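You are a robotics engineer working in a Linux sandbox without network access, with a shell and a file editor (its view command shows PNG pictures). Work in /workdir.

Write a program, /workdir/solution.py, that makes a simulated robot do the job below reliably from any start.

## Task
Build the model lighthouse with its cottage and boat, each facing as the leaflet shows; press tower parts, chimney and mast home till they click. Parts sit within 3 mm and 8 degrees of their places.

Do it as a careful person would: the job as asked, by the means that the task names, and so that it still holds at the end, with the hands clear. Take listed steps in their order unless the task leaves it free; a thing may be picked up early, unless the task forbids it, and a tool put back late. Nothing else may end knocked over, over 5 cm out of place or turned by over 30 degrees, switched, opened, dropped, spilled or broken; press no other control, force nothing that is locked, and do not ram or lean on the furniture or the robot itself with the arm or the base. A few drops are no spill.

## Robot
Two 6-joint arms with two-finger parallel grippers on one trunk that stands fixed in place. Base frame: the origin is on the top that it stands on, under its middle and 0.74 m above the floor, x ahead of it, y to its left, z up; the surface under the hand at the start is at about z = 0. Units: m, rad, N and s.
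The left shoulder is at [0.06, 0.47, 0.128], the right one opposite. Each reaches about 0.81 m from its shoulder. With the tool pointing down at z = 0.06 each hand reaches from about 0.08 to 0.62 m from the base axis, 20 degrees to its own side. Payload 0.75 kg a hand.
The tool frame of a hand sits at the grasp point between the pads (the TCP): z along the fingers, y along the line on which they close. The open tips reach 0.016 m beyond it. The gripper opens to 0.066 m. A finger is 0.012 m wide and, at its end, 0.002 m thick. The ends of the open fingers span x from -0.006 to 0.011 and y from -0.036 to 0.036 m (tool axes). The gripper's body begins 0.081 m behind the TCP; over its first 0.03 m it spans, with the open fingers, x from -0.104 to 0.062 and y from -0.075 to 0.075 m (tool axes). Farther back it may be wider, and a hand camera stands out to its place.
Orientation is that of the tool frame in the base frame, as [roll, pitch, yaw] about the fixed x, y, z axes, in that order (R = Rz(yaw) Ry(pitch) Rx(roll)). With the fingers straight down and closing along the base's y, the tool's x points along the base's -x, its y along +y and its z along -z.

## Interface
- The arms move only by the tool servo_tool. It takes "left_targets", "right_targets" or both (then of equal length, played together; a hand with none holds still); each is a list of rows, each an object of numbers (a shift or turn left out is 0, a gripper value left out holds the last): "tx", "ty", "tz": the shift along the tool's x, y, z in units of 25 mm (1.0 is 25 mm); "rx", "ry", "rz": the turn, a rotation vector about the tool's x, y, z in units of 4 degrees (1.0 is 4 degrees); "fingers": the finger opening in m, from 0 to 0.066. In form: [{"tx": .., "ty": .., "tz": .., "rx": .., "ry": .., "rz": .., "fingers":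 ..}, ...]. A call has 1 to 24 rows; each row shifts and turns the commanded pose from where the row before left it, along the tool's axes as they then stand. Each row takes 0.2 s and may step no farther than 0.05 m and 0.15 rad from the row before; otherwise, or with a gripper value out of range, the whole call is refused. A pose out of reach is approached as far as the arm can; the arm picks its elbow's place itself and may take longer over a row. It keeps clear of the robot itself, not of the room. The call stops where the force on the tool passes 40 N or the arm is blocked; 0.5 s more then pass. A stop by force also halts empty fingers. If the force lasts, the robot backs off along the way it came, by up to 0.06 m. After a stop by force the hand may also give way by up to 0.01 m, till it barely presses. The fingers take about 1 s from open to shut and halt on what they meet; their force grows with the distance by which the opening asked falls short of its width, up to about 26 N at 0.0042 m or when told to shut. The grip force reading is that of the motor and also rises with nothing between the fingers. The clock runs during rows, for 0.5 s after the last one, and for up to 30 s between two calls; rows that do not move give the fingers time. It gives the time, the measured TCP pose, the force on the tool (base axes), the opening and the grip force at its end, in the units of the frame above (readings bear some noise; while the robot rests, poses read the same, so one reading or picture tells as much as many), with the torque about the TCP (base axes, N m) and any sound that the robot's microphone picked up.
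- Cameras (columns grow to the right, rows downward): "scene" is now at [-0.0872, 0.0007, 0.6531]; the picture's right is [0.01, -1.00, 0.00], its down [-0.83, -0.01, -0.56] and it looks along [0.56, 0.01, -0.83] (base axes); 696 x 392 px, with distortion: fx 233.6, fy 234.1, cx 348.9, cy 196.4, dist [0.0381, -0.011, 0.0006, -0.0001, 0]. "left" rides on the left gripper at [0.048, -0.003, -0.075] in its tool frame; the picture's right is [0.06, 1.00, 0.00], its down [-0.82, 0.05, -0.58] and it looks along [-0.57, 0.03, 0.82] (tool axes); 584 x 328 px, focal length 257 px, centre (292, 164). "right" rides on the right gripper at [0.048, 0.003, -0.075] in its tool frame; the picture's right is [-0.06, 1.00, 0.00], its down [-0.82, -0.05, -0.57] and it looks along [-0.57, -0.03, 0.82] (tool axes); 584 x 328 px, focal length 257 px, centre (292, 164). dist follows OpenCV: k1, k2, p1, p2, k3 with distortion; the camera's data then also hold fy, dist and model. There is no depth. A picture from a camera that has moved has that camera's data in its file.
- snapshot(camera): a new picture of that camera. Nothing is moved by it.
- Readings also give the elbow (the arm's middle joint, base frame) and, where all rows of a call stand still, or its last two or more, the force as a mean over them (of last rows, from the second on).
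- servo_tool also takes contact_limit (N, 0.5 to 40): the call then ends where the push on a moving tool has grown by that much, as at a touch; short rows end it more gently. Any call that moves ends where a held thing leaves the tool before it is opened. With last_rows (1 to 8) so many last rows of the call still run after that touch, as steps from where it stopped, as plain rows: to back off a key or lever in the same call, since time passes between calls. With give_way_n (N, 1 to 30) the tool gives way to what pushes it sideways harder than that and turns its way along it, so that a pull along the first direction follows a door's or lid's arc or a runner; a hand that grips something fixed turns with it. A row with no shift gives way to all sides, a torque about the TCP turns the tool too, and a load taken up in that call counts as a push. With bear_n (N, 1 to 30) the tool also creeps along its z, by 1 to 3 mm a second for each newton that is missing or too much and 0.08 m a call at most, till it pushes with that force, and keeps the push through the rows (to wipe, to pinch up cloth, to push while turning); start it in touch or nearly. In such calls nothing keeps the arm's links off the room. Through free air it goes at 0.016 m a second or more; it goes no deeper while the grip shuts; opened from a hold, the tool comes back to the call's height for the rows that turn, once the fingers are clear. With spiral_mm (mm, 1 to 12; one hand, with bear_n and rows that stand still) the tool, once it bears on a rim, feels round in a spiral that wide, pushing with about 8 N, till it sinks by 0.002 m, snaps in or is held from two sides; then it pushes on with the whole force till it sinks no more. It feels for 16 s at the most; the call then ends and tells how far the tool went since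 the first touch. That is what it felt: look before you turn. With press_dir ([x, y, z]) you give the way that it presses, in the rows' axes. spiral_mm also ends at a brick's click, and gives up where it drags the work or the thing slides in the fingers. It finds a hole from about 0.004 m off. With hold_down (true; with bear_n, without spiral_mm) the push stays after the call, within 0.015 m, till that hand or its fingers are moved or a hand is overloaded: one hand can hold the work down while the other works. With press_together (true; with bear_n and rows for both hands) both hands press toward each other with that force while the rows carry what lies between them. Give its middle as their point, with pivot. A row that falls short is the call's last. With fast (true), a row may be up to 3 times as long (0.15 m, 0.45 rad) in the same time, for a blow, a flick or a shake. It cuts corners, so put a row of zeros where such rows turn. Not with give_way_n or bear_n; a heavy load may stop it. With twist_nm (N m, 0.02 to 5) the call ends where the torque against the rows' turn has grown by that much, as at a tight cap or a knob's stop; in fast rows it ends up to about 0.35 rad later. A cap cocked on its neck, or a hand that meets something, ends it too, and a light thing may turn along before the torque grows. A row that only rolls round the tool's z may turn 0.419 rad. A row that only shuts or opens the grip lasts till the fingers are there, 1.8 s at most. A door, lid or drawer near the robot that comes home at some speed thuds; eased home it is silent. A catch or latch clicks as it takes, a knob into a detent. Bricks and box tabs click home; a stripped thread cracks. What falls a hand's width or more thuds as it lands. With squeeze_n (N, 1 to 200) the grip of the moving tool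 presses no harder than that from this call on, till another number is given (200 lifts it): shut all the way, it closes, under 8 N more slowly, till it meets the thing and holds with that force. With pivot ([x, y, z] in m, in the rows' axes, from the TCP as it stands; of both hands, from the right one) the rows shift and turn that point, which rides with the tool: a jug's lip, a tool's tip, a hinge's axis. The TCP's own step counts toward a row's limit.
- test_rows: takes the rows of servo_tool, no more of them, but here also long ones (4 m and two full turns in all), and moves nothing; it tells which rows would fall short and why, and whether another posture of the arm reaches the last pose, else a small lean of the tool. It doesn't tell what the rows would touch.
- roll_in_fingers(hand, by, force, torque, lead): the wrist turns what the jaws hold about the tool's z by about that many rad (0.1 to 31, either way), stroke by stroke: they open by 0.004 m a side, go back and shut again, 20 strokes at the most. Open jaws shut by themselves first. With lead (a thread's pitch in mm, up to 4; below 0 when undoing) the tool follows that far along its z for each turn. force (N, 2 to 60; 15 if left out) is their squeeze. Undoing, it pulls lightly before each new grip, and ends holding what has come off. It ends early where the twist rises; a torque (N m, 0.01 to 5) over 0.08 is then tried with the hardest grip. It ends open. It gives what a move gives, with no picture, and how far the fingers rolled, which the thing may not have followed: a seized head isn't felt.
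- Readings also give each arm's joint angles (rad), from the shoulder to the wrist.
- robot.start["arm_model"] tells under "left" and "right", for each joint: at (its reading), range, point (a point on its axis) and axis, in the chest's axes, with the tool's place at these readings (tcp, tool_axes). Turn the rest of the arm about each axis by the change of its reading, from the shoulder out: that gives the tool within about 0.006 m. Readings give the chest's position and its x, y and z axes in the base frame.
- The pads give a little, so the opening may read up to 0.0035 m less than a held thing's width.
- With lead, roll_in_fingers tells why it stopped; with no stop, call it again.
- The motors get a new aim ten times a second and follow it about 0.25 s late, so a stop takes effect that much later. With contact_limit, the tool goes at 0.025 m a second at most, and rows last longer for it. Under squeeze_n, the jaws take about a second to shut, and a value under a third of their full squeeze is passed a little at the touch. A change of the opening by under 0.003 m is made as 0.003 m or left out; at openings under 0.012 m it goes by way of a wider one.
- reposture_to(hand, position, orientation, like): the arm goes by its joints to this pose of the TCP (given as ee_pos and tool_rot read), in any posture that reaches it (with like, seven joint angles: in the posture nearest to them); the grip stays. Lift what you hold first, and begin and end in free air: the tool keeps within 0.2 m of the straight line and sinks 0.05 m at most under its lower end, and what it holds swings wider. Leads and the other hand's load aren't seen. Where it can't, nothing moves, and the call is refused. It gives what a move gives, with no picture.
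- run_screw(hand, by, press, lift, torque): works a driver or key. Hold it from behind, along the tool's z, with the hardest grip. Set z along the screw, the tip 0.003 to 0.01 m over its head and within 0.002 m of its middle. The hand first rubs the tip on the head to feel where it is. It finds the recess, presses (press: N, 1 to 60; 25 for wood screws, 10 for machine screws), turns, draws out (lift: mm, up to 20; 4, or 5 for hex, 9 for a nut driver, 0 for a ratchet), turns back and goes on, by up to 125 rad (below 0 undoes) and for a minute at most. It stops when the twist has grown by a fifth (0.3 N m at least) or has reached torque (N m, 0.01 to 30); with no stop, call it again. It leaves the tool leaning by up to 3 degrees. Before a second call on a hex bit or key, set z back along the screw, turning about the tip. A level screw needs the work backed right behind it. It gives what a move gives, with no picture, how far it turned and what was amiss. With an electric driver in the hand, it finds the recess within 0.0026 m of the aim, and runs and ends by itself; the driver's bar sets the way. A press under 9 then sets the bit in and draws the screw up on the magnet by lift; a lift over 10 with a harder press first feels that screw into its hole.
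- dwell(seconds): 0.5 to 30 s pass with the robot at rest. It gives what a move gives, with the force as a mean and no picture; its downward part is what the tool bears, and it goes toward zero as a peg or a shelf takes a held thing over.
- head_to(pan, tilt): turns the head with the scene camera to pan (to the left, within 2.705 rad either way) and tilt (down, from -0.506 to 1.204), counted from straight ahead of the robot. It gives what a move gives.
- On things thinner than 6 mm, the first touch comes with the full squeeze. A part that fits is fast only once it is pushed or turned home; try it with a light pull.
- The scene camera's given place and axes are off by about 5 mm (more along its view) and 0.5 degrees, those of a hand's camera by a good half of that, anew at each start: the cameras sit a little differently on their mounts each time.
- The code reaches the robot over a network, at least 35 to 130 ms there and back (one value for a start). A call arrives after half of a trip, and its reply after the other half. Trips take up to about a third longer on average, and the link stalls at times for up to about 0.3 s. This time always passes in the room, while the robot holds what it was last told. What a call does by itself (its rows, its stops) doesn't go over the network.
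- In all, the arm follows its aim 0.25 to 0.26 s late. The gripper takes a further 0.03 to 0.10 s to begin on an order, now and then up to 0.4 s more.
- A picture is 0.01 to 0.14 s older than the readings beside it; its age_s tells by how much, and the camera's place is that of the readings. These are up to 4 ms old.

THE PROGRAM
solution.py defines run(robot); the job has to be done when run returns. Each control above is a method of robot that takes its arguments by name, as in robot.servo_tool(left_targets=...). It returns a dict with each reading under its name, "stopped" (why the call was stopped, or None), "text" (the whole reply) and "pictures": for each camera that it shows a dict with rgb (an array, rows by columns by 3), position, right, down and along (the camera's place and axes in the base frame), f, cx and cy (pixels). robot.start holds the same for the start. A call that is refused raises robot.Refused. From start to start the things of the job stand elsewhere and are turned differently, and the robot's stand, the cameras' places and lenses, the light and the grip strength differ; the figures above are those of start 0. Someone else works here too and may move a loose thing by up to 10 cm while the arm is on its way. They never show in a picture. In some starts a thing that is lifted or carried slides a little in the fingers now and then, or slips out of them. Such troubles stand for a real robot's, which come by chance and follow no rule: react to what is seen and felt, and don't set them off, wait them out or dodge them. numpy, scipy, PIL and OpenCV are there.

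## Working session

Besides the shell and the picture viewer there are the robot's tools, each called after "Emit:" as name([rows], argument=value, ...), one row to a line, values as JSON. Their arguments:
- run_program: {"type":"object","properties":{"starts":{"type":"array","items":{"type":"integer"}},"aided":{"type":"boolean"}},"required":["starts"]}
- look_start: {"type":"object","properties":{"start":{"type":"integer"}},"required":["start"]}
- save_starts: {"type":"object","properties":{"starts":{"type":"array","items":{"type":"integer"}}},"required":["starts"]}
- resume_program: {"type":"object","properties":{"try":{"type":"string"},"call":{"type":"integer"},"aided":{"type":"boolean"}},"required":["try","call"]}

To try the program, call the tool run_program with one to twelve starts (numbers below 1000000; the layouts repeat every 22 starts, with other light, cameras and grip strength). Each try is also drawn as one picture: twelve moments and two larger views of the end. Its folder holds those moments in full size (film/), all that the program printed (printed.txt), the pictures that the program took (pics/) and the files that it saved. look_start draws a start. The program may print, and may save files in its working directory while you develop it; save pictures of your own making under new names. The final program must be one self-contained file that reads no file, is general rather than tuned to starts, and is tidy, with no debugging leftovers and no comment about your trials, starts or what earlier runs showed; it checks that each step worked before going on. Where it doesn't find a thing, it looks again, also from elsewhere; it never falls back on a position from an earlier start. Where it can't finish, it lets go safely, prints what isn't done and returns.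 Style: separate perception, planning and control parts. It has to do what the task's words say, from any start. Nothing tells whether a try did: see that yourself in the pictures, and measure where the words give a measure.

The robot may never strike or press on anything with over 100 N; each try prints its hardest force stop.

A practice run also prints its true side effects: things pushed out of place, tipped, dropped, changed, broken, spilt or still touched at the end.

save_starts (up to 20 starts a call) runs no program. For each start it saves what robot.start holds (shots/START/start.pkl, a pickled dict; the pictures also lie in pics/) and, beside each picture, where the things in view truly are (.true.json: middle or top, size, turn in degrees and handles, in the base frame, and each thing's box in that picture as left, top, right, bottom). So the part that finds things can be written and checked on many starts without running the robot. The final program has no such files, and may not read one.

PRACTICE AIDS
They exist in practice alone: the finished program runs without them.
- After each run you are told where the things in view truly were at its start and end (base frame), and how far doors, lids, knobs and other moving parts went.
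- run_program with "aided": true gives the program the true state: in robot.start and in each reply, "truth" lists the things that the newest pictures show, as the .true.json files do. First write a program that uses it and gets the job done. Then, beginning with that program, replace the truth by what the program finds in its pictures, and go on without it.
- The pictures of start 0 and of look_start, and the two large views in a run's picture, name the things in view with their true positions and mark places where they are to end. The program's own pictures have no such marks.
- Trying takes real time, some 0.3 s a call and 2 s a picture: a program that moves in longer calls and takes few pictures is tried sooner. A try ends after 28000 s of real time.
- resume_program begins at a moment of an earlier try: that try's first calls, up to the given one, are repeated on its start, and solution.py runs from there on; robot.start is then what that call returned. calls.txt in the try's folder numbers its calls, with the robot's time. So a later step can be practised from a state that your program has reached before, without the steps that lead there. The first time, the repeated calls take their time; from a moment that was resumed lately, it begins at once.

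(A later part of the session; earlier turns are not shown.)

```bash
cd /workdir; cat src/00_head.py src/10_frames.py src/20_shapes.py src/30_kin.py
```

```text
"""Builds the model lighthouse, its cottage and its boat on the island.

Geometry    frames, the shapes of the kit and the kinematics of the arms
Perception  finds things in pictures and keeps a joint estimate of things, arms and cameras
Planning    chooses grasps, regrasps, viewpoints and collision-free paths
Control     moves the soft arms accurately, picks, fits, presses and checks each part

Lengths are in metres and angles in radians, except in the shapes, which are drawn in millimetres.
"""
from collections import Counter
from contextlib import suppress
from dataclasses import dataclass, field
from functools import lru_cache

import cv2
import numpy as np
from scipy.sparse.csgraph import dijkstra
from scipy.spatial import ConvexHull
from scipy.spatial.transform import Rotation

MM = 0.001
DEG = np.pi / 180
UP = np.array([0.0, 0.0, 1.0])


class Trouble(Exception):
    """A step did not work."""


class GiveUp(Exception):
    """The job can't be finished."""
# ======================================================================================
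# Geometry: frames
# ======================================================================================

def turn(axis, angle):
    """Rotation matrices about the x (0), y (1) or z (2) axis."""
    angle = np.asarray(angle, float)
    i, j = (axis + 1) % 3, (axis + 2) % 3
    out = np.zeros(angle.shape + (3, 3))
    out[..., axis, axis] = 1
    out[..., i, i] = out[..., j, j] = np.cos(angle)
    out[..., j, i] = np.sin(angle)
    out[..., i, j] = -out[..., j, i]
    return out


def frame(position=(0, 0, 0), rotation=np.eye(3)):
    position = np.asarray(position, float)
    out = np.zeros(np.broadcast_shapes(position.shape[:-1], rotation.shape[:-2]) + (4, 4))
    out[..., :3, :3], out[..., :3, 3], out[..., 3, 3] = rotation, position, 1
    return out


def inverse(pose):
    back = np.swapaxes(pose[..., :3, :3], -1, -2)
    return frame(-(back @ pose[..., :3, 3:])[..., 0], back)


def apply(pose, points):
    return np.asarray(points, float) @ np.swapaxes(pose[..., :3, :3], -1, -2) + (
        pose[:3, 3] if pose.ndim == 2 else pose[..., None, :3, 3])


def shifted(pose, shift):
    return frame(pose[..., :3, 3] + shift, pose[..., :3, :3])


def nudge(pose, step):
    """The pose shifted by step[:3] and turned about its own origin by the rotation vector step[3:]."""
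    return frame(pose[:3, 3] + step[:3], cv2.Rodrigues(np.array(step[3:], float))[0] @ pose[:3, :3])


def difference(goal, pose):
    """The step that nudges pose to goal."""
    return np.r_[goal[:3, 3] - pose[:3, 3], Rotation.from_matrix(goal[:3, :3] @ pose[:3, :3].T).as_rotvec()]


def lever(offset):
    """Carries a small step of a rigid body over to a point of it that lies at offset."""
    x, y, z = offset
    out = np.eye(6)
    out[:3, 3:] = [[0, z, -y], [-z, 0, x], [y, -x, 0]]
    return out


def norm(vectors):
    return np.linalg.norm(vectors, axis=-1)


def unit(vectors):
    return vectors / np.maximum(norm(vectors)[..., None], 1e-12)


def heading(pose):
    return np.arctan2(pose[1, 0], pose[0, 0])


def wrap(angle):
    return (angle + np.pi) % (2 * np.pi) - np.pi


def surprise(step, covariance):
    return step @ np.linalg.solve(covariance, step)


def spread(shift, angle):
    """A 6 x 6 covariance from the standard deviations of shift and angle (numbers or triples)."""
    return np.diag(np.r_[np.ones(3) * shift, np.ones(3) * angle] ** 2)
# ======================================================================================
# Geometry: shapes (millimetres)
# ======================================================================================

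PALETTE = {    # logarithms of red / green, blue / green and brightness: their means, then their deviations
    "none": (0, 0, 4.4, 0.7, 0.6, 0.9),
    "table": (0.30, -0.37, 4.58, 0.04, 0.06, 0.25), "tray": (-0.03, 0.03, 4.57, 0.035, 0.03, 0.22),
    "white": (0.08, -0.10, 4.93, 0.05, 0.06, 0.3), "wood": (0.15, -0.19, 5.0, 0.05, 0.07, 0.3),
    "red": (1.4, -0.5, 3.6, 0.5, 0.3, 0.55), "black": (0, 0.02, 3.6, 0.07, 0.07, 0.33),
    "glass": (0, -0.02, 5.05, 0.04, 0.05, 0.17), "yellow": (0.26, -1.2, 4.4, 0.07, 0.45, 0.45),
    "brass": (0.31, -1.0, 4.2, 0.1, 0.35, 0.4), "slate": (0.02, -0.01, 4.05, 0.06, 0.05, 0.3),
    "teal": (-0.8, 0, 3.8, 0.4, 0.06, 0.35), "brown": (0.36, -0.3, 3.6, 0.12, 0.15, 0.35),
    "clay": (0.68, -0.75, 4.25, 0.12, 0.28, 0.38), "navy": (-0.2, 0.22, 3.7, 0.18, 0.14, 0.38),
    "sea": (-0.49, 0.18, 4.5, 0.14, 0.05, 0.25), "rock": (0.12, -0.17, 4.68, 0.035, 0.04, 0.2),
    "stone": (0.08, -0.09, 4.98, 0.04, 0.04, 0.2), "card": (0.07, -0.11, 4.75, 0.05, 0.07, 0.4)}
MATERIALS = tuple(PALETTE)
PANE = MATERIALS.index("navy")


def loft(rings, materials):
    """A surface through rings of equally many points, as corners, triangles and their materials."""
    count = len(rings[0])
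    if isinstance(materials, str):
        materials = [materials] * (len(rings) - 1)
    a = (np.arange(len(materials))[:, None] * count + np.arange(count)).ravel()
    b = a - a % count + (a + 1) % count
    paint = np.repeat([MATERIALS.index(name) for name in materials], count)
    return np.vstack(rings), np.r_[np.c_[a, b, b + count], np.c_[a, b + count, a + count]], np.r_[paint, paint]


def level(outline, z):
    return np.c_[np.asarray(outline, float), np.full(len(outline), z)]


def lathe(profile, materials, at=(0, 0), count=36):
    angles = np.arange(count) * 2 * np.pi / count
    return loft([level(np.c_[np.cos(angles), np.sin(angles)] * radius + at, z) for radius, z in profile], materials)


def hub(ring):
    return np.tile(np.mean(ring, 0), (len(ring), 1))


def closed(rings, material):
    return loft([hub(rings[0]), *rings, hub(rings[-1])], material)


def rectangle(width, depth, at=(0, 0)):
    return np.array([(-width, -depth), (width, -depth), (width, depth), (-width, depth)]) / 2 + at


def rounded(width, depth, radius):
    angles = (np.arange(4)[:, None] + np.linspace(0, 1, 5)) * np.pi / 2
    corners = np.array([(1, 1), (-1, 1), (-1, -1), (1, -1)])[:, None] * (width / 2 - radius, depth / 2 - radius)
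    return (np.stack([np.cos(angles), np.sin(angles)], -1) * radius + corners).reshape(-1, 2)


def inset(outline, by):
    along = unit(np.roll(outline, -1, 0) - outline)
    inward = np.c_[-along[:, 1], along[:, 0]]
    mitre = inward + np.roll(inward, 1, 0)
    return outline + by * mitre / (mitre * inward).sum(1, keepdims=True)


def prism(outline, low, high, material, chamfer=0.0, drop=None):
    outline, drop = np.asarray(outline, float), chamfer if drop is None else drop
    return closed([level(outline, low), level(outline, high - drop), level(inset(outline, chamfer), high)], material)


def round_peg(radius, low, high, at=(0, 0), count=32):
    return lathe([(0, low), (radius, low), (radius, high - 2), (radius - 1, high), (0, high)], "wood", at, count)


def square_peg(width, depth, low, high, at=(0, 0)):
    return prism(rectangle(width, depth, at), low, high, "wood", 1.3, 1.9)


def pane(left, right, low, high, y, quarter=0, y_high=None):
    """A painted door or window on the wall that faces -y, turned by so many quarters."""
    y_high = y if y_high is None else y_high
    ring = np.array([(left, y, low), (right, y, low), (right, y_high, high), (left, y_high, high)])
    ring = ring @ turn(2, quarter * np.pi / 2).T
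    return loft([ring, hub(ring)], "navy")


class Mesh:
    """Triangles, and the edges among them that can show in a picture."""

    def __init__(self, pieces, soft=False, clear=False):
        self.soft = soft      # its edges are rounded, so only the silhouette is of use
        self.clear = clear    # its far edges show through it
        corners, faces, paints, offset = [], [], [], 0
        for points, triangles, paint in pieces:
            _, first, same = np.unique(np.round(points, 6) + 0.0, axis=0, return_index=True, return_inverse=True)
            corners.append(points * MM)
            faces.append(first[same.ravel()][triangles] + offset)
            paints.append(paint)
            offset += len(points)
        self.corners, faces = np.vstack(corners), np.vstack(faces)
        a, b, c = self.corners[faces.T]
        normals = np.cross(b - a, c - a)
        real = norm(normals) > 1e-12
        self.faces, self.normals, self.paint = faces[real], unit(normals[real]), np.concatenate(paints)[real]
        self.areas = norm(normals[real]) / 2
        self.pale = MATERIALS[np.bincount(self.paint, self.areas).argmax()] in ("white", "glass")    # it takes on the colours around it
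        beside = {}
        for index, face in enumerate(self.faces):
            for pair in zip(face, np.roll(face, 1)):
                beside.setdefault((min(pair), max(pair)), []).append(index)
        sides = np.array([(faces[0], faces[-1]) for faces in beside.values()])
        flatness = (self.normals[sides[:, 0]] * self.normals[sides[:, 1]]).sum(1)
        crease = (flatness < 0.55) | (np.ptp(self.paint[sides], axis=1) > 0) | (sides[:, 0] == sides[:, 1])
        keep = crease | (flatness < 0.9999)
        self.edges, self.sides, self.crease = np.array(list(beside))[keep], sides[keep], crease[keep]
        self.turned = np.zeros(len(self.edges), bool)    # the edges that look the same however it is turned about its axis
        self.low, self.high = self.corners.min(0), self.corners.max(0)
        self.middle = (self.low + self.high) / 2
        self.radius = norm(self.corners - self.middle).max()
        self.hull = self.corners[ConvexHull(self.corners).vertices]

    def scatter(self, count):
        """Points spread evenly over the surface, with their normals and materials."""
        total = np.cumsum(self.areas)
        face = np.searchsorted(total, (np.arange(count) + 0.5) / count * total[-1])
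        shares = np.random.default_rng(0).dirichlet((1.5, 1.5, 1.5), count)
        return (self.corners[self.faces[face]] * shares[..., None]).sum(1), self.normals[face], self.paint[face]


def block(width, depth, low, high, at=(0, 0), radius=0.0, pose=np.eye(4)):
    """A collision solid: its frame, its half sizes and the radius of its upright edges."""
    middle = frame(np.array([*at, (low + high) / 2]) * MM)
    return pose @ middle, np.array([width, depth, high - low]) / 2 * MM, radius * MM


def drum(radius, low, high, at=(0, 0)):
    return block(2 * radius, 2 * radius, low, high, at, radius)


@dataclass(eq=False)
class Kind:
    """A piece of the kit: how it looks, where it goes and how it can be held."""
    name: str
    mesh: Mesh
    solids: list
    round: bool = False     # it looks the same at every turn about its axis
    on: str = None          # the piece that it goes onto
    seat: tuple = None      # its place in that piece's frame
    depth: float = 0        # how far it slides on
    clicks: bool = False
    grips: tuple = ()       # azimuth of the lean (degrees), width, point of contact, how far behind the fingertips
    fold: int = 1           # in so many turns about its axis it looks and fits the same
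    edge_grips: tuple = ()  # less sure ones on upright edges or pegs: azimuth, width, how far down the fingertips go
    facings: int = 1        # in so many turns about its axis only its details tell which way it faces
    rise: float = None      # how high over its seat it comes clear, if that is more than the depth
    reversible: bool = False    # both its ends are alike
    stand: str = None       # what it comes standing in
    top: tuple = None       # the opening and the height at which the fingertips press it home
    slippery: bool = False  # they slip off its top easily
    wobbly: bool = False    # it can tilt on its peg, but clicks only when upright

    def __post_init__(self):
        self.rise, self.lathed, self.large = self.rise or self.depth, self.round or self.facings > 4, self.mesh.radius > 0.1
        if self.lathed:
            self.mesh.turned = self.mesh.paint[self.mesh.sides[:, 0]] != PANE


ROCK = np.array([(-99.8, 65.6), (-113.7, 39.9), (-111.8, -5.2), (-95.8, -30.2), (-49.1, -33.4), (-22.2, -12.2),
                 (-21.3, -4.3), (29.7, -5.9), (69.6, 6.1), (79.6, 40.1), (61.6, 68.2), (-33.9, 66.5)])
SEA_TOP, ROCK_TOP, TRAY_FLOOR = 16, 30, 4
TOWER_AT, COTTAGE_AT, BOAT_AT = (-66, 18), (26, 34), (62, -43)


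def island_kind():
    sea = rectangle(240, 150)
    pieces = [closed([level(inset(sea, 2), 0), level(sea, 2), level(sea, SEA_TOP - 2), level(inset(sea, 2), SEA_TOP)], "sea"),
              loft([level(ROCK, SEA_TOP), level(ROCK, ROCK_TOP - 2), level(inset(ROCK, 1.4), ROCK_TOP),
                    level(ROCK * 0 + (-45, 25), ROCK_TOP)], "rock"),
              square_peg(22, 22, ROCK_TOP, 40, TOWER_AT), square_peg(36, 18, ROCK_TOP, 38, COTTAGE_AT),
              square_peg(26, 11, SEA_TOP, 23, BOAT_AT)]
    pieces += [prism(rectangle(23, 7.3, (-66, -36.3 - 7.3 * step)), SEA_TOP, 26 - 4 * step, "stone") for step in range(3)]
    return Kind("island", Mesh(pieces), [block(240, 150, 0, SEA_TOP), block(94, 100, 0, ROCK_TOP, (-67, 16), 22),
                                         block(130, 74, 0, ROCK_TOP, (15, 31), 15), block(23, 22, 0, 25, (-66, -43)),
                                         block(22, 22, 0, 40, TOWER_AT), block(36, 18, 0, 38, COTTAGE_AT),
                                         block(26, 11, 0, 23, BOAT_AT)])


def ring_kind(name, material, below, above, peg, on, seat, height=34, door=False):
    pieces = [lathe([(0, 0), (below, 0), (above, height), (0, height)], material, count=40),
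              round_peg(peg, height, height + 10)]
    if door:
        pieces.append(pane(-6.2, 6.2, 2, 25, -below - 0.1, y_high=-below + 1.4))
    grips = [(azimuth, below + above, (0, 0, height * 0.55), 13) for azimuth in (range(0, 360, 15) if door else [0])]
    return Kind(name, Mesh(pieces), [drum(below, 0, height / 2), drum((below + above) / 2, 0, height),
                                     drum(peg, 0, height + 10)], not door, on, seat, 10, True, tuple(grips),
                facings=72 if door else 1, top=(0, height + 10))


def tower_kinds():
    gallery = [lathe([(0, 0), (15.5, 0), (17.1, 9), (27, 9), (27, 20.7), (23.8, 20.7), (23.8, 14), (0, 14)], "black", count=40),
               lathe([(12, 14), (12, 20.5), (11, 22), (4, 22), (4, 14), (0, 14)], ["wood"] * 3 + ["black"] * 2)]
    beacon = [lathe([(0, 0), (1.6, 0), (3.65, 2.2), (3.65, 8.2), (7.45, 8.2), (7.45, 20.5), (4.9, 25.7), (0, 25.7)], "yellow", count=24)]
    glass = [lathe([(12, 0), (15.6, 0), (15.6, 38), (12, 38), (12, 0)], "glass", count=40)]
    dome = [lathe([(0, 0), (11, 0), (11, 6.4), (18.5, 6.4), (19, 14), (18, 16), (15, 21), (10.5, 26), (2.4, 29.6),
                   (2.4, 35), (3.8, 35.5), (1.8, 40), (0, 40)], ["red"] * 9 + ["brass"] * 3)]
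    return [
        ring_kind("foot", "white", 29, 26.6, 13.4, "island", (*TOWER_AT, ROCK_TOP), 38, door=True),
        ring_kind("wide red ring", "red", 26.2, 24, 12.1, "foot", (0, 0, 38)),
        ring_kind("wide white ring", "white", 24.1, 21.8, 10.3, "wide red ring", (0, 0, 34)),
        ring_kind("narrow red ring", "red", 21.1, 18.9, 9.2, "wide white ring", (0, 0, 34)),
        ring_kind("narrow white ring", "white", 19.1, 17.2, 7.4, "narrow red ring", (0, 0, 34)),
        Kind("gallery", Mesh(gallery), [drum(17, 0, 22), drum(27, 9, 21)], True, "narrow white ring", (0, 0, 34), 10, True,
             ((0, 54, (0, 0, 15), 8),), top=(13, 22)),
        Kind("beacon", Mesh(beacon), [drum(3, 0, 8), drum(7.5, 8, 26)], True, "gallery", (0, 0, 14.2), 6.2, False,
             ((0, 15, (0, 0, 17.5), 4),), rise=7.8, stand="holder"),
        Kind("glass", Mesh(glass, clear=True), [drum(15.6, 0, 38)], True, "gallery", (0, 0, 14), 8, True, ((0, 31, (0, 0, 25), 12),),
             rise=27, reversible=True, top=(26.5, 38), slippery=True),
        Kind("dome", Mesh(dome), [drum(11, 0, 26), drum(19, 6.4, 18), drum(4, 0, 40)], True, "glass", (0, 0, 31.6), 6.4, True,
             ((0, 38, (0, 0, 11.5), 7),), top=(14, 27.5), slippery=True)]


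def cottage_kinds():
    walls = [prism(rectangle(52, 34), 0, 27.5, "white"), square_peg(32, 16, 27.5, 35), pane(-4.4, 4.4, 0.3, 17.7, -17.1),
             pane(12, 20, 10.5, 19.2, -17.1), pane(-20, -12, 10.5, 19.2, -17.1)]
    gables = [np.array([(x, -20, 0), (x, 20, 0), (x, 20, 8.5), (x, 0, 22.7), (x, -20, 8.5)]) for x in (-28, 28)]
    stack = np.array([(10, -7, 17.7), (24, -7, 17.7), (24, 0, 22.7), (24, 7, 17.7), (10, 7, 17.7), (10, 0, 22.7)])
    roof = [closed(gables, "slate"), closed([stack, level(stack[:, :2], 28.6)], "white"), round_peg(3, 28.6, 38, (17, 0), 16)]
    chimney = [lathe([(3.5, 8), (3.5, 0), (6.3, 0), (6.3, 16), (3.5, 16), (3.5, 8)], ["black"] + ["clay"] * 3 + ["black"], count=24)]
    return [
        Kind("cottage", Mesh(walls), [block(52, 34, 0, 27.5), block(32, 16, 0, 35)], False, "island", (*COTTAGE_AT, ROCK_TOP),
             8, False, tuple((azimuth, 52 if azimuth % 180 else 34, (0, 0, 17), 11) for azimuth in (0, 90, 180, 270)), facings=2),
        Kind("roof", Mesh(roof), [*(block(56, depth, 0, 23.2 - 0.355 * depth) for depth in (40, 30, 20, 10, 2)),
                                  block(14, 14, 0, 28.6, (17, 0)), drum(3, 0, 38, (17, 0))], False, "cottage", (0, 0, 27.5), 7.5, False,
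             tuple((azimuth, 56, (0, 0, 11), 7) if azimuth % 180 else (azimuth, 40, (0, 0, 6), 4) for azimuth in (0, 90, 180, 270)),
             facings=2),
        Kind("chimney", Mesh(chimney), [drum(6.3, 0, 16)], True, "roof", (17, 0, 28.6), 9.4, True, ((0, 12.6, (0, 0, 9), 4.5),),
             reversible=True, top=(8, 16), wobbly=True)]


def boat_kinds():
    side = [(-36, 11), (-22.3, 14), (9.8, 14), (26, 8)]
    plan = np.array([(x, -y) for x, y in side] + [(36, 0)] + side[::-1])
    boat = [loft([level(plan * 0, 0), level(plan, 0), level(plan, 17.5), level(plan * (0.915, 0.86) - (0.3, 0), 17.51),
                  level(plan * 0, 17.51)], ["teal"] * 3 + ["wood"]),
            square_peg(10, 10, 17.5, 24.8, (-19, 0)), round_peg(2.6, 17.5, 27, (13, 0), 16)]
    wheelhouse = [prism(rectangle(18, 18), 0, 18.5, "yellow"), prism(rectangle(20.4, 20.4), 18.5, 20, "white")]
    wheelhouse += [pane(-5.3, 5.3, 10.2, 14.8, -9.1, quarter) for quarter in range(4)]
    mast = [lathe([(0, 0), (6, 0), (6, 16), (2.5, 16), (1.8, 58.4), (3.2, 61), (1.9, 64), (0, 64)],
                  ["brown"] * 4 + ["red"] * 3, count=20)]
    return [
        Kind("boat", Mesh(boat), [block(56, 28, 0, 17.5, (-8, 0), 5), block(30, 14, 0, 17.5, (21, 0), 7),
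                                  block(10, 10, 0, 24.8, (-19, 0)), drum(2.6, 0, 27, (13, 0))], False, "island",
             (BOAT_AT[0] + 2, BOAT_AT[1], SEA_TOP), 7, False, ((0, 28, (-5, 0, 10), 7), (180, 28, (-5, 0, 10), 7)), facings=2,
             edge_grips=tuple((azimuth, 5.2, (13, 0, 18.8)) for azimuth in range(0, 360, 15))),
        Kind("wheelhouse", Mesh(wheelhouse), [block(19, 19, 0, 20)], False, "boat", (-19, 0, 17.5), 7.3, False,
             ((0, 20, (0, 0, 12), 6),), fold=4, edge_grips=((45, 26.5, (0, 0, 10)),), top=(0, 20)),
        Kind("mast", Mesh(mast), [drum(6, 0, 16), drum(3, 0, 64)], True, "boat", (13, 0, 17.5), 9.5, True,
             ((0, 12, (0, 0, 10), 5),), stand="peg", top=(6, 16), wobbly=True)]


def fixture_kinds():
    tray = [loft([level(rounded(*size), z) for *size, z in [(264, 313, 14, 0), (271, 321, 14, 6), (268, 318, 12.5, 13),
                                                           (262, 312, 10, 13), (255, 305, 8, 4), (0, 0, 0, 4)]], "tray")]
    rims = [block(8, 321, 0, 13, (x, 0)) for x in (-131.5, 131.5)] + [block(271, 8, 0, 13, (0, y)) for y in (-156.5, 156.5)]
    slope = frame((0, -0.095, 0), turn(0, -30 * DEG))
    board = prism(rectangle(420, 3), 0, 305, "card")
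    leaflet = [prism(rectangle(420, 193), 0, 2, "card"), (apply(slope, board[0] * MM) / MM, *board[1:])]
    leaflet += [closed([np.array([(x + side, -92, 2), (x + side, 84, 2), (x + side, 22, 200)]) for side in (-1.5, 1.5)], "card")
                for x in (-126, 126)]
    return [Kind("tray", Mesh(tray, soft=True), [block(262, 312, 0, TRAY_FLOOR), *rims]),
            Kind("leaflet", Mesh(leaflet), [block(420, 193, 0, 2), block(420, 4, 0, 305, pose=slope), block(256, 110, 0, 150, (0, 30))]),
            Kind("holder", Mesh([lathe([(0, 0), (9.6, 0), (9.6, 11), (0, 11)], "wood", count=24)]), [drum(9.6, 0, 11)], True),
            Kind("peg", Mesh([round_peg(2.6, 0, 8, count=12)]), [drum(2.6, 0, 8)], True)]


PARTS = tower_kinds() + cottage_kinds() + boat_kinds()    # in the order of the leaflet's steps
KINDS = {kind.name: kind for kind in [island_kind(), *PARTS, *fixture_kinds()]}


def stack(kind):
    """The pieces from the island up to this one."""
    return [] if kind.on is None else stack(KINDS[kind.on]) + [kind]


def lying(kind, down):
    """The pose of a piece on the ground with this direction of its own pointing down."""
    rotation = turn(1, np.arccos(np.clip(-down[2], -1, 1))) @ turn(2, -np.arctan2(down[1], down[0]))
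    return frame(-UP * (kind.mesh.hull @ rotation[2]).min(), rotation)


def distinct(kind, downs, angle):
    """Those of the directions that lie at least an angle apart, allowing for the piece's symmetry."""
    kept = []
    for down in downs:
        if kind.lathed:
            down = np.array([np.hypot(*down[:2]), 0, -abs(down[2]) if kind.reversible else down[2]])
        alike = turn(2, np.arange(kind.fold) * 2 * np.pi / kind.fold) @ down
        if not kept or (alike @ np.transpose(kept)).max() < np.cos(angle):
            kept.append(down)
    return kept


@lru_cache
def rests(kind):
    """The poses in which a piece lies firmly on level ground, upright first."""
    hull = ConvexHull(kind.mesh.hull)
    cones = kind.mesh.hull[hull.simplices] - kind.mesh.middle
    volumes = np.abs(np.linalg.det(cones))
    points = kind.mesh.hull - kind.mesh.middle - volumes @ cones.sum(1) / 4 / volumes.sum()
    rocked = turn(2, np.arange(12) * 30 * DEG) @ turn(1, 16 * DEG) @ -UP
    downs = sorted(hull.equations[:, :3], key=lambda down: (points @ down).max())
    firm = [down for down in downs
            if (points @ (rocked @ lying(kind, down)[:3, :3]).T).max(0).min() > (points @ down).max() - 0.1 * MM]
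    return [lying(kind, down) for down in distinct(kind, [-UP] + firm, 25 * DEG)]


@lru_cache
def tumbles(kind):
    """Poses with every side down, as a piece has that leans on something."""
    heights = np.linspace(-1, 1, 400)
    downs = turn(2, np.arange(400) * 2.4)[:, :, 0] * np.sqrt(1 - heights ** 2)[:, None] + np.outer(heights, UP)
    return [shifted(lying(kind, down), UP * lift) for down in distinct(kind, downs, (15 if kind.lathed else 26) * DEG)
            for lift in (0, 7 * MM)]


def finger_hulls(opening):
    """Convex clouds of points in the tool frame that enclose what a hand's camera sees of its fingers."""
    wedge = [(-2.5, 0, 16), (7.5, 0, 16), (7.5, 1.5, 16), (25, 2, -60), (25, 27, -60), (-14, 2.5, -75), (-14, 90, -75)]
    bar = [(x, y, z) for x, z in ((26, -43), (32, -50), (20, -60)) for y in (6, 30)]
    return [(np.array(cloud) * MM + (0, opening / 2, 0)) * (1, side, 1) for cloud in (wedge, bar) for side in (1, -1)]
# ======================================================================================
# Geometry: arms
# ======================================================================================

SIDES = ("left", "right")
OTHER = {"left": "right", "right": "left"}
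SHOULDER = {"left": np.array([0.06, 0.47, 0.128]), "right": np.array([0.06, -0.47, 0.128])}
SENSE = {"left": -1, "right": 1}
UPPER_ARM, FOREARM, HAND = np.array([0.05955, 0, 0.3]), 0.3, 0.1997
LOWEST = np.array([-3.0, -1.75, 0.36, -3.0, 0.25, -3.0])
HIGHEST = np.array([3.0, 1.2, 2.55, 3.0, 2.15, 3.0])
WIDE_OPEN = 0.066


def links(side, joints):
    """The frames of the upper arm, the forearm and the tool at these joint angles."""
    q = np.moveaxis(np.asarray(joints, float), -1, 0)
    sense = SENSE[side]
    upper = turn(2, sense * q[0]) @ turn(1, q[1])
    elbow = SHOULDER[side] + upper @ UPPER_ARM
    fore = upper @ turn(1, q[2]) @ turn(2, sense * q[3])
    hand = fore @ turn(1, q[4]) @ turn(2, sense * q[5])
    tcp = elbow + FOREARM * fore[..., 2] + HAND * hand[..., 2]
    return frame(SHOULDER[side], upper), frame(elbow, fore), frame(tcp, hand)


def forward(side, joints):
    return links(side, joints)[2]


def backward(side, tool):
    """The joint angles that put the tool there; NaN where it is out of reach."""
    wrist = tool[..., :3, 3] - HAND * tool[..., :3, 2] - SHOULDER[side]
    upper, crook = norm(UPPER_ARM), np.arctan2(UPPER_ARM[0], UPPER_ARM[2])
    cosine = (norm(wrist) ** 2 - upper ** 2 - FOREARM ** 2) / (2 * upper * FOREARM)
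    bend = np.where(np.abs(cosine) < 1, np.arccos(np.clip(cosine, -1, 1)), np.nan)
    waist = np.arctan2(wrist[..., 1], wrist[..., 0])
    shoulder = (np.arctan2(norm(wrist[..., :2]), wrist[..., 2]) - crook
                - np.arctan2(FOREARM * np.sin(bend), upper + FOREARM * np.cos(bend)))
    rest = turn(1, -shoulder - bend - crook) @ turn(2, -waist) @ tool[..., :3, :3]
    sense = SENSE[side]
    return np.stack([sense * waist, shoulder, bend + crook,
                     sense * np.arctan2(rest[..., 1, 2], rest[..., 0, 2]),
                     np.arccos(np.clip(rest[..., 2, 2], -1, 1)),
                     sense * np.arctan2(rest[..., 2, 1], -rest[..., 2, 0])], -1)


def within_range(joints):
    return ((joints > LOWEST) & (joints < HIGHEST)).all(-1)


def jacobian(side, joints):
    """How the tool shifts and turns with each joint."""
    upper, fore, tool = links(side, joints)
    sense, wrist = SENSE[side], tool[..., :3, 3] - HAND * tool[..., :3, 2]
    axes = np.stack(np.broadcast_arrays(sense * UP, upper[..., :3, 1], upper[..., :3, 1], sense * fore[..., :3, 2],
                                        fore[..., :3, 1], sense * tool[..., :3, 2]), -2)
    points = np.stack([upper[..., :3, 3]] * 2 + [fore[..., :3, 3]] + [wrist] * 3, -2)
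    return np.swapaxes(np.concatenate([np.cross(axes, tool[..., None, :3, 3] - points), axes], -1), -1, -2)


def leaning(azimuth, lean):
    """The tool's rotation with the fingers leaning from straight down toward the azimuth.

    With a positive lean the hand's camera is on the lower side.
    """
    return turn(2, azimuth) @ turn(1, np.pi - np.asarray(lean))
```

```bash
cd /workdir; cat src/55_world.py src/60_room.py
```

```text
# ======================================================================================
# Perception: the world
# ======================================================================================

def reading(reply, side):
    return frame(reply[side + "_ee_pos"], Rotation.from_euler("xyz", reply[side + "_tool_rot"]).as_matrix())


def joints_in(reply, side):
    """The joint angles; the pose is read more finely than the joints are."""
    coarse, fine = np.delete(reply[side + "_joint angles"], 2), backward(side, reading(reply, side))
    return fine if np.abs(fine - coarse).max() < 0.03 else coarse


@dataclass(eq=False)
class Shot:
    """A hand camera's picture with the state of its arm."""
    view: View
    side: str
    joints: np.ndarray
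    qualities: dict = field(default_factory=dict)    # of the fit of each thing
    absent: list = field(default_factory=list)       # the things that should show plainly, but don't

    def sight(self, target):
        return unit(target - self.view.pose[:3, 3])


class Ground:
    """A map of the table: how far each place is from its edge, and from clutter that lies on it."""

    CELL, CLUTTER_TOP = 0.005, 0.15

    def __init__(self):
        self.low = WORKSPACE[0] - WORKSPACE[1] - 0.2
        self.shape = np.rint(2 * (WORKSPACE[1] + 0.2) / self.CELL).astype(int)
        self.inland, self.room = np.ones(self.shape), np.ones(self.shape)

    def survey(self, view, things, middle):
        """Maps the table that has these things on it and lies around the middle."""
        places = np.pad(np.moveaxis(np.indices(self.shape), 0, -1) * self.CELL + self.low, ((0, 0), (0, 0), (0, 1)))
        edges = [table_edge(view, (middle[0] + 0.07, 0, 0), 0, 0.5)]
        edges += [table_edge(view, (WORKSPACE[0, 0], SHOULDER[side][1], 0), -SENSE[side] * 90 * DEG, 0.3) for side in SIDES]
        self.inland = np.min([distance - places @ outward for outward, distance in edges], 0)
        pixels = view.pixels(places)
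        free = view.usable & ~view.cover([apply(thing.placed(), thing.kind.mesh.hull) for thing in things], 2)
        oddness = norm((view.lookup(view.tones(), pixels) - PALETTE["table"][:3]) / (0.12, 0.16, 1))
        own = (np.min([norm(places - SHOULDER[side]) for side in SIDES], 0) < 0.24) | (places[..., 0] < 0.15)
        clutter = opened((self.inland > 0) & view.lookup(free, pixels) & (oddness > 2.5) & ~own, 13)
        clutter |= np.abs(places[..., 1]) > WORKSPACE[1, 1] + 0.12
        self.room = np.minimum(cv2.distanceTransform((~clutter).astype("u1"), cv2.DIST_L2, 5) * self.CELL, 1)

    def cells(self, points):
        return tuple(np.clip(np.rint((points[:, :2] - self.low) / self.CELL).astype(int), 0, self.shape - 1).T)

    def distance(self, points):
        """How far points are from the table and the clutter on it."""
        return np.minimum(points[:, 2], np.hypot(self.room[self.cells(points)], np.maximum(points[:, 2] - self.CLUTTER_TOP, 0)))

    def firm(self, points, margin):
        return self.inland[self.cells(points)] > margin


def table_edge(view, start, azimuth, half_length):
    """The line, going out from a start toward about this azimuth, at which the table's warm colour ends: its normal and its distance."""
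    axes, distances = turn(2, azimuth + np.arange(-9, 9.1, 1.5) * DEG), np.arange(0, 0.5, 0.005)
    lines = np.stack(np.meshgrid(distances, np.arange(-half_length, half_length, 0.01), 0, indexing="ij"), -1)[:, :, 0]
    inner, outer = (view.lookup(view.tones(), view.pixels((lines + (gap, 0, 0)) @ np.swapaxes(axes, 1, 2)[:, None] + start))
                    for gap in (-0.012, 0.012))
    steps = np.clip((inner - outer) @ (1, -1, 0), -0.25, 0.25).mean(-1)
    angle, distance = np.unravel_index(steps.argmax(), steps.shape)
    return axes[angle, :, 0], distances[distance] + axes[angle, :, 0] @ start


def opened(mask, width):
    """The parts of a mask that are at least so many cells wide."""
    return cv2.morphologyEx(mask.astype("u1"), cv2.MORPH_OPEN, cv2.getStructuringElement(cv2.MORPH_ELLIPSE, (width, width))) > 0


class World:
    """What is known about the things on the table, the arms and their cameras."""

    def __init__(self, start):
        self.belief, self.things, self.ground = Belief(), {}, Ground()
        self.tools = {side: Tool(self.belief, side, joints_in(start, side)) for side in SIDES}
        self.openings = {side: start[side + "_opening"] for side in SIDES}
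        self.clicks = 0        # the joints that have snapped home and not popped out
        self.pops = 0          # the joints that have popped out since all were last shut
        self.mounts = {side: inverse(reading(start, side)) @ View(start["pictures"][side]).pose for side in SIDES}
        self.cameras = {side: Node(self.belief, self.mounts[side], MOUNT_DOUBT, self.tools[side]) for side in SIDES}

    def put(self, name, kind, pose, covariance, beside=None):
        """Enters a thing, or gives a known one a fresh place. The covariance may be relative to another node."""
        if name not in self.things:
            self.things[name] = Thing(self.belief, name, kind, pose, covariance)
        thing = self.things[name]
        thing.pose, thing.parent, thing.lost = pose if beside is None else inverse(beside.placed()) @ pose, beside, False
        self.belief.reset(thing.slots, np.zeros((6, 6)))
        self.belief.attach(thing, None, covariance)
        return thing

    def loosen(self, thing, noise):
        """Allows for a thing having shifted by so much (base frame)."""
        self.belief.attach(thing, thing.parent, noise)

    def hear(self, reply):
        sounds = reply.get("heard") or ""
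        self.clicks += sounds.count("snap") - sounds.count("pop")
        self.pops += sounds.count("pop")
        return reply

    def fitted(self):
        return [self.things[kind.name] for kind in PARTS if kind.name in self.things and self.things[kind.name].home]

    def undone(self, *more):
        """How many joints of the fitted pieces, and of any more, have yet to click."""
        return sum(thing.kind.clicks for thing in {*more, *self.fitted()}) - self.clicks

    def clicked(self, thing):
        return thing.kind.clicks and self.undone(thing) <= 0

    def present(self):
        return [thing for thing in self.things.values() if thing.known()]

    def knows(self, name):
        return name in self.things and self.things[name].known()

    def held(self, side):
        return [thing for thing in self.present() if thing.parent is self.tools[side]]

    def covered(self, thing):
        return any(other.parent is thing for other in self.present())

    def near(self, place, reach):
        """The things within reach of a place, nearest first."""
        distances = {thing: norm(thing.middle() - place) - thing.kind.mesh.radius for thing in self.present()}
        return sorted((thing for thing in distances if distances[thing] < reach), key=distances.get)

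    def seat(self, kind):
        """Where a piece belongs."""
        return self.things[kind.on].placed() @ frame(np.array(kind.seat) * MM)

    def own_seat(self, thing):
        """Of the poses in which a piece sits in its place, the one nearest to how it is turned now."""
        kind = thing.kind
        seats = self.seat(kind) @ frame(rotation=turn(2, np.arange(0, 360, 1 if kind.round else 360 / kind.fold) * DEG))
        if kind.reversible:
            seats = np.r_[seats, seats @ frame(2 * kind.mesh.middle, turn(1, np.pi))]
        return seats[(seats[:, :3, :3] * thing.placed()[:3, :3]).sum((1, 2)).argmax()]

    def misfit(self, thing):
        """How far the lower end of a piece is from its place, and how far the piece is tilted and turned."""
        place, seat = self.seat(thing.kind)[:3, 3], self.own_seat(thing)
        return np.r_[apply(thing.placed() @ inverse(seat), place) - place, difference(thing.placed(), seat)[3:]]

    def sits(self, thing, height=2.6 * MM, tilt=6 * DEG):
        """Whether a piece is on its peg, no more than so high over its place and so much tilted."""
        miss = self.misfit(thing)
        return norm(miss[:2]) < 2.8 * MM and miss[2] < height and norm(miss[3:5]) < tilt and abs(miss[5]) < 7.5 * DEG

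    def on_peg(self, thing):
        return self.sits(thing, (thing.kind.depth - 2) * MM) or self.sits(thing, (thing.kind.depth - 4) * MM, 16 * DEG)

    def reseat(self, thing, height, covariance):
        """Supposes a piece to be at a height over its place."""
        support = self.things[thing.kind.on]
        thing.pose, thing.parent = inverse(support.placed()) @ shifted(self.own_seat(thing), UP * height), support
        thing.lost = False
        self.belief.reset(thing.slots, covariance)

    def floor(self, points):
        """The height of the table, tray or island under points."""
        heights = np.zeros(len(points))
        for thing in self.present():
            for pose, half, _ in thing.kind.solids if thing.kind.name in ("tray", "island") else ():
                inside = (np.abs(apply(inverse(thing.placed() @ pose), points)[:, :2]) < half[:2]).all(1)
                heights = np.maximum(heights, (pose[2, 3] + half[2]) * inside * (half[:2].min() > 0.02))
        return heights

    def bodies(self, without=None):
        return [(thing.kind.mesh, thing.placed()) for thing in self.present() if thing is not without]

    def take(self, picture, side):
        """Makes a shot of a hand camera's picture, with the fingers masked."""
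        view, tool = View(picture), self.tools[side]
        joints = backward(side, view.pose @ inverse(self.mounts[side]))
        if np.abs(joints - tool.joints).max() < 0.05:
            tool.note(joints)
        view.pose = self.cameras[side].placed()
        view.usable &= ~view.cover([apply(tool.placed(), cloud) for cloud in finger_hulls(self.openings[side])], 2)
        return Shot(view, side, tool.joints)

    def views(self, shots):
        """The views of shots, placed by what is now known about the arms."""
        for shot in shots:
            shot.view.pose = self.tools[shot.side].at(shot.joints) @ self.cameras[shot.side].pose
        return [shot.view for shot in shots]

    def match(self, view, camera, thing, slack=0):
        """Fits a thing in a view. Gives None if it is out of sight."""
        pose, matrix = self.belief.relative(thing, camera)
        bodies = [(thing.kind.mesh, pose)] + self.bodies(thing)
        outline = view.outline(bodies)
        length = 0 if outline is None else len(outline.points) * outline.gap
        if length < 30 or (length < 150 and outline.share < 0.2):
            return None
        held = thing.parent is camera.parent    # the looks at a held piece share their errors, and the hand shades it
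        prior = matrix @ self.belief.covariance @ matrix.T + (1 + 2 * held) * view.bias(thing.kind.mesh, pose, outline) + slack
        fit = register(view, bodies, prior, outline)
        if fit is None:
            return None
        colours = 1 if held else colour_match(view, [(thing.kind.mesh, fit.pose)] + bodies[1:]) / 0.45
        found = Match(matrix, prior, difference(fit.pose, pose), fit.information,
                      fit.quality * np.clip(colours, 0.6 * thing.kind.mesh.pale, 1), outline.share)
        if surprise(found.step, prior) > 30:
            found.quality = 0.0
        return found

    def sight(self, shot, thing, slack=None):
        """Fits a thing in a shot and learns from it; slack is how far it may have been shifted since it was last seen.

        Gives the quality of the fit, or None if the thing is out of sight.
        """
        view, camera = shot.view, self.cameras[shot.side]
        view.pose = camera.placed()
        found = self.match(view, camera, thing)
        if found is None:
            return None
        freer = None if slack is None else self.match(view, camera, thing, slack)
        if freer and surprise(freer.step, found.prior) > 14:
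            steady = thing.parent is camera.parent and found.quality > thing.clarity - 0.06
            lead = 0.2 if steady and surprise(freer.step - found.step, found.prior) > 14 else -0.03
            if freer.quality > max(found.quality + lead, GOOD_FIT):
                self.loosen(thing, slack)
                found = self.match(view, camera, thing) or found
        if found.quality > GOOD_FIT:
            self.belief.absorb(found.matrix, found.prior, found.step, found.information)
            view.pose, thing.clarity = camera.placed(), found.quality
        shot.qualities[thing.name] = found.quality
        if found.quality < thing.faintest and found.share > 0.45:
            shot.absent.append(thing)
        return found.quality


@dataclass
class Match:
    matrix: np.ndarray          # how the thing's pose, judged from the camera, depends on the state
    prior: np.ndarray
    step: np.ndarray            # from the expected pose to the one that fits
    information: np.ndarray
    quality: float
    share: float                # how much of the thing's edges is in sight


MOUNT_DOUBT = spread(1.6 * MM, 0.25 * DEG)
# ======================================================================================
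# Planning: what is in the way
# ======================================================================================

FAR = 0.04    # wider gaps aren't told apart
LEEWAY = np.array([0.1, 0.07, 0.1, 0.2, 0.08, 0.2])    # plans keep so far from the limits of the joints if they can

# Balls that fill the links of an arm: x, y, z and radius
UPPER_BALLS = np.array([(0, 0, z, 28) for z in (100, 140, 180, 220, 255)] + [(0, 0, 290, 48), (60, 0, 300, 56)]) * MM
FORE_BALLS = np.array([(0, 0, 55, 45), (0, 0, 105, 34), (0, 0, 150, 34), (0, 0, 200, 38), (0, 0, 250, 38), (0, 0, 300, 42)]) * MM
HAND_BALLS = np.array([(0, 0, -165, 40), (0, 0, -130, 40), (-82, 0, -115, 32), (-50, 0, -122, 30)] + [
    (x, y * side, z, radius) for x, y, z, radius in ((46, 9, -90, 20), (0, 22, -105, 32), (0, 57, -98, 26))
    for side in (1, -1)]) * MM
FINGER_BALLS = np.array([(2.5 + x * side, y, z, radius) for side in (1, -1) for x, y, z, radius in (
    (5, 1, 15, 1), (5, 2.3, 9, 2.5), (5.7, 5, 0, 4), (6, 5.5, -12, 6), (7, 8, -27, 9), (8, 11, -45, 12), (8, 14, -65, 16),
    (8, 11, -10, 3.5), (9.5, 15.5, -20, 4.5), (11, 19.5, -31, 5.5), (12.5, 23.5, -43, 6.5))]) * MM


def hand_balls(opening):
    finger = FINGER_BALLS + (0, opening / 2, 0, 0)
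    return np.vstack([HAND_BALLS, finger, finger * (1, -1, 1, 1)])


@lru_cache
def piece_balls(kind):
    points = kind.mesh.scatter(50)[0]
    return np.c_[points, np.full(len(points), 0.15 * kind.mesh.radius)]


def carried(pose, balls):
    centres = apply(pose, balls[:, :3])
    return np.concatenate([centres, np.broadcast_to(balls[:, 3:], centres.shape[:-1] + (1,))], -1)


def arm_balls(tool, joints, hand):
    """The balls of an arm at these joint readings; hand are those that ride with the tool."""
    return np.concatenate([carried(link, balls) for link, balls in zip(tool.links_at(joints), (UPPER_BALLS, FORE_BALLS, hand))], -2)


def arm_solids(tool):
    upper, fore, hand = tool.links_at(tool.joints)
    return [block(70, 90, 0, 335, pose=upper), block(84, 100, -45, 340, radius=40, pose=fore),
            block(170, 150, -170, -70, (-20, 0), 40, hand), block(40, 100, -70, 18, pose=hand)]


class Room:
    """Everything that one arm has to keep clear of."""

    def __init__(self, world, without=(), arm=None):
        self.ground, self.groups = world.ground, []
        for thing in world.present():
            if thing not in without:
                self.add([(thing.placed() @ pose, half, radius) for pose, half, radius in thing.kind.solids])
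        for shoulder in SHOULDER.values():
            self.add([drum(110, 0, 90, shoulder[:2] / MM)])
        self.add([block(400, 500, 0, 900, (-180, 0))])
        if arm is not None:
            self.add(arm_solids(world.tools[arm]))

    def add(self, solids):
        middles = np.array([pose[:3, 3] for pose, _, _ in solids])
        extents = np.array([np.abs(pose[:3, :3]) @ half for pose, half, _ in solids])
        self.groups.append(((middles - extents).min(0), (middles + extents).max(0),
                            [(inverse(pose), half, radius) for pose, half, radius in solids]))

    def gaps(self, balls):
        """How far each ball is from the nearest obstacle."""
        points, radii = balls[..., :3].reshape(-1, 3), balls[..., 3].ravel()
        distances = np.minimum(self.ground.distance(points), FAR + radii)
        lows, highs = points.T - distances, points.T + distances
        for low, high, solids in self.groups:
            near = np.flatnonzero(((highs > low[:, None]) & (lows < high[:, None])).all(0))
            for to_solid, half, radius in solids if len(near) else ():
                outside = np.abs(apply(to_solid, points[near])) - half
                beside = norm(np.maximum(outside[:, :2] + radius, 0)) - radius
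                distances[near] = np.minimum(distances[near], np.hypot(np.maximum(beside, 0), np.maximum(outside[:, 2], 0)))
        return (distances - radii).reshape(balls.shape[:-1])


def riding_balls(world, side):
    """The balls of a hand as it is now, and of what it holds."""
    held = [carried(thing.pose, piece_balls(thing.kind)) for thing in world.held(side)]
    return np.vstack([hand_balls(world.openings[side]), *held])


def shortfall(value, wanted, span):
    return (np.maximum(wanted - value, 0) / span) ** 2


def strain(joints):
    """How awkward a posture is; infinite where it is beyond the limits."""
    cost = (shortfall(joints[..., 2], 0.95, 0.3) + shortfall(joints[..., 4], 0.65, 0.25) + shortfall(-joints[..., 4], -1.7, 0.3)
            + 0.15 * joints[..., 3] ** 2 + 0.05 * joints[..., 5] ** 2
            + shortfall(np.minimum(joints - LOWEST, HIGHEST - joints), LEEWAY, LEEWAY / 5).sum(-1))
    return np.where(within_range(joints), cost, np.inf)


# ======================================================================================
# Planning: paths
# ======================================================================================

TRAVEL = np.array([0.5, 0.5, 0.4, 0.2, 0.2, 0.1])    # about so far the hand moves with each radian of a joint


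def between(start, end, step=0.012):
    return np.linspace(start, end, int(np.abs(end - start) @ TRAVEL / step) + 2)


def plan_path(world, side, goal, margin=0.02):
    """Joint angles to go through to reach the goal. The margin is kept except close to both ends."""
    tool, room, hand = world.tools[side], Room(world, world.held(side), OTHER[side]), riding_balls(world, side)
    ends = arm_balls(tool, np.array([tool.joints, goal]), hand)
    end_gaps = room.gaps(ends)

    def free(path):
        balls = arm_balls(tool, path, hand)
        needed = (end_gaps[:, None] + 0.25 * norm(balls[..., :3] - ends[:, None, :, :3])).min(0)
        return (room.gaps(balls) > np.minimum(needed, margin) - 2 * MM).all(1)

    if free(between(tool.joints, goal)).all():
        return [goal]
    random = np.random.default_rng(0)
    for scatter in (0.5, 1, 2):
        nodes = tool.joints + np.clip(random.uniform(-0.3, 1.3, (150, 1)), 0, 1) * (goal - tool.joints)
        nodes += scatter * random.random((150, 1)) * random.normal((0, -0.6, 0.2, 0, 0, 0), (0.25, 0.4, 0.5, 0.3, 0.4, 0.2), (150, 6))
        nodes = np.vstack([tool.joints, goal, nodes[within_range(nodes) & free(nodes)][:70]])
        lengths, checked = norm((nodes[:, None] - nodes) * TRAVEL) + 0.03, set()
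        for _ in range(400):
            total, next_node = dijkstra(lengths, indices=1, return_predecessors=True)
            if np.isinf(total[0]):
                break
            route = [0]
            while route[-1] != 1:
                route.append(next_node[route[-1]])
            for a, b in zip(route, route[1:]):
                if (a, b) not in checked and not free(between(nodes[a], nodes[b])).all():
                    lengths[a, b] = lengths[b, a] = np.inf
                    break
                checked.add((a, b))
            else:
                return list(nodes[route[1:]])
    if margin > 0.008:
        return plan_path(world, side, goal, margin / 2)
    raise Trouble(f"there is no free path for the {side} arm")


# ======================================================================================
# Planning: viewpoints
# ======================================================================================

CLEAR_RAY = np.array([-0.42, 0, 0.907])    # in the tool frame: along it the hand's camera looks out between open fingertips


def plan_view(world, sides, target, distance, merit, margin=0.025):
    """The arm and the joint angles for a look at a target; merit rates lines of sight. None if there is no way."""
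    azimuths, leans = np.meshgrid(np.arange(0, 360, 15) * DEG, np.arange(-40, 56, 7.5) * DEG)
    rotations = np.tile(leaning(azimuths.ravel(), leans.ravel()), (3, 1, 1))
    scales = np.repeat([1, 1.25, 1.6], azimuths.size)
    sights = rotations @ CLEAR_RAY
    eyes = target - sights * (distance * scales)[:, None]
    best = (np.inf, None)
    for side in sides:
        tool, room = world.tools[side], Room(world, world.held(side), OTHER[side] if world.held(OTHER[side]) else None)
        joints = tool.joints_for(frame(eyes - rotations @ world.mounts[side][:3, 3], rotations))
        cost = 0.3 * strain(joints) + 2 * (scales - 1) - merit(sights) + 0.5 * norm((joints - tool.joints) * TRAVEL)
        fit = np.flatnonzero(np.isfinite(cost))
        if len(fit):
            clear = room.gaps(arm_balls(tool, joints[fit], riding_balls(world, side))).min(1) > margin
            line = np.linspace(eyes[fit], target - sights[fit] * 0.06, 16, axis=1)
            hidden = room.gaps(np.pad(line, ((0, 0), (0, 0), (0, 1)), constant_values=0.008)).min(1) < 0
            cost = np.where(clear, cost[fit] + 3 * hidden, np.inf)
            if cost.min() < best[0]:
                best = (cost.min(), (side, joints[fit[cost.argmin()]]))
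    return best[1]
```

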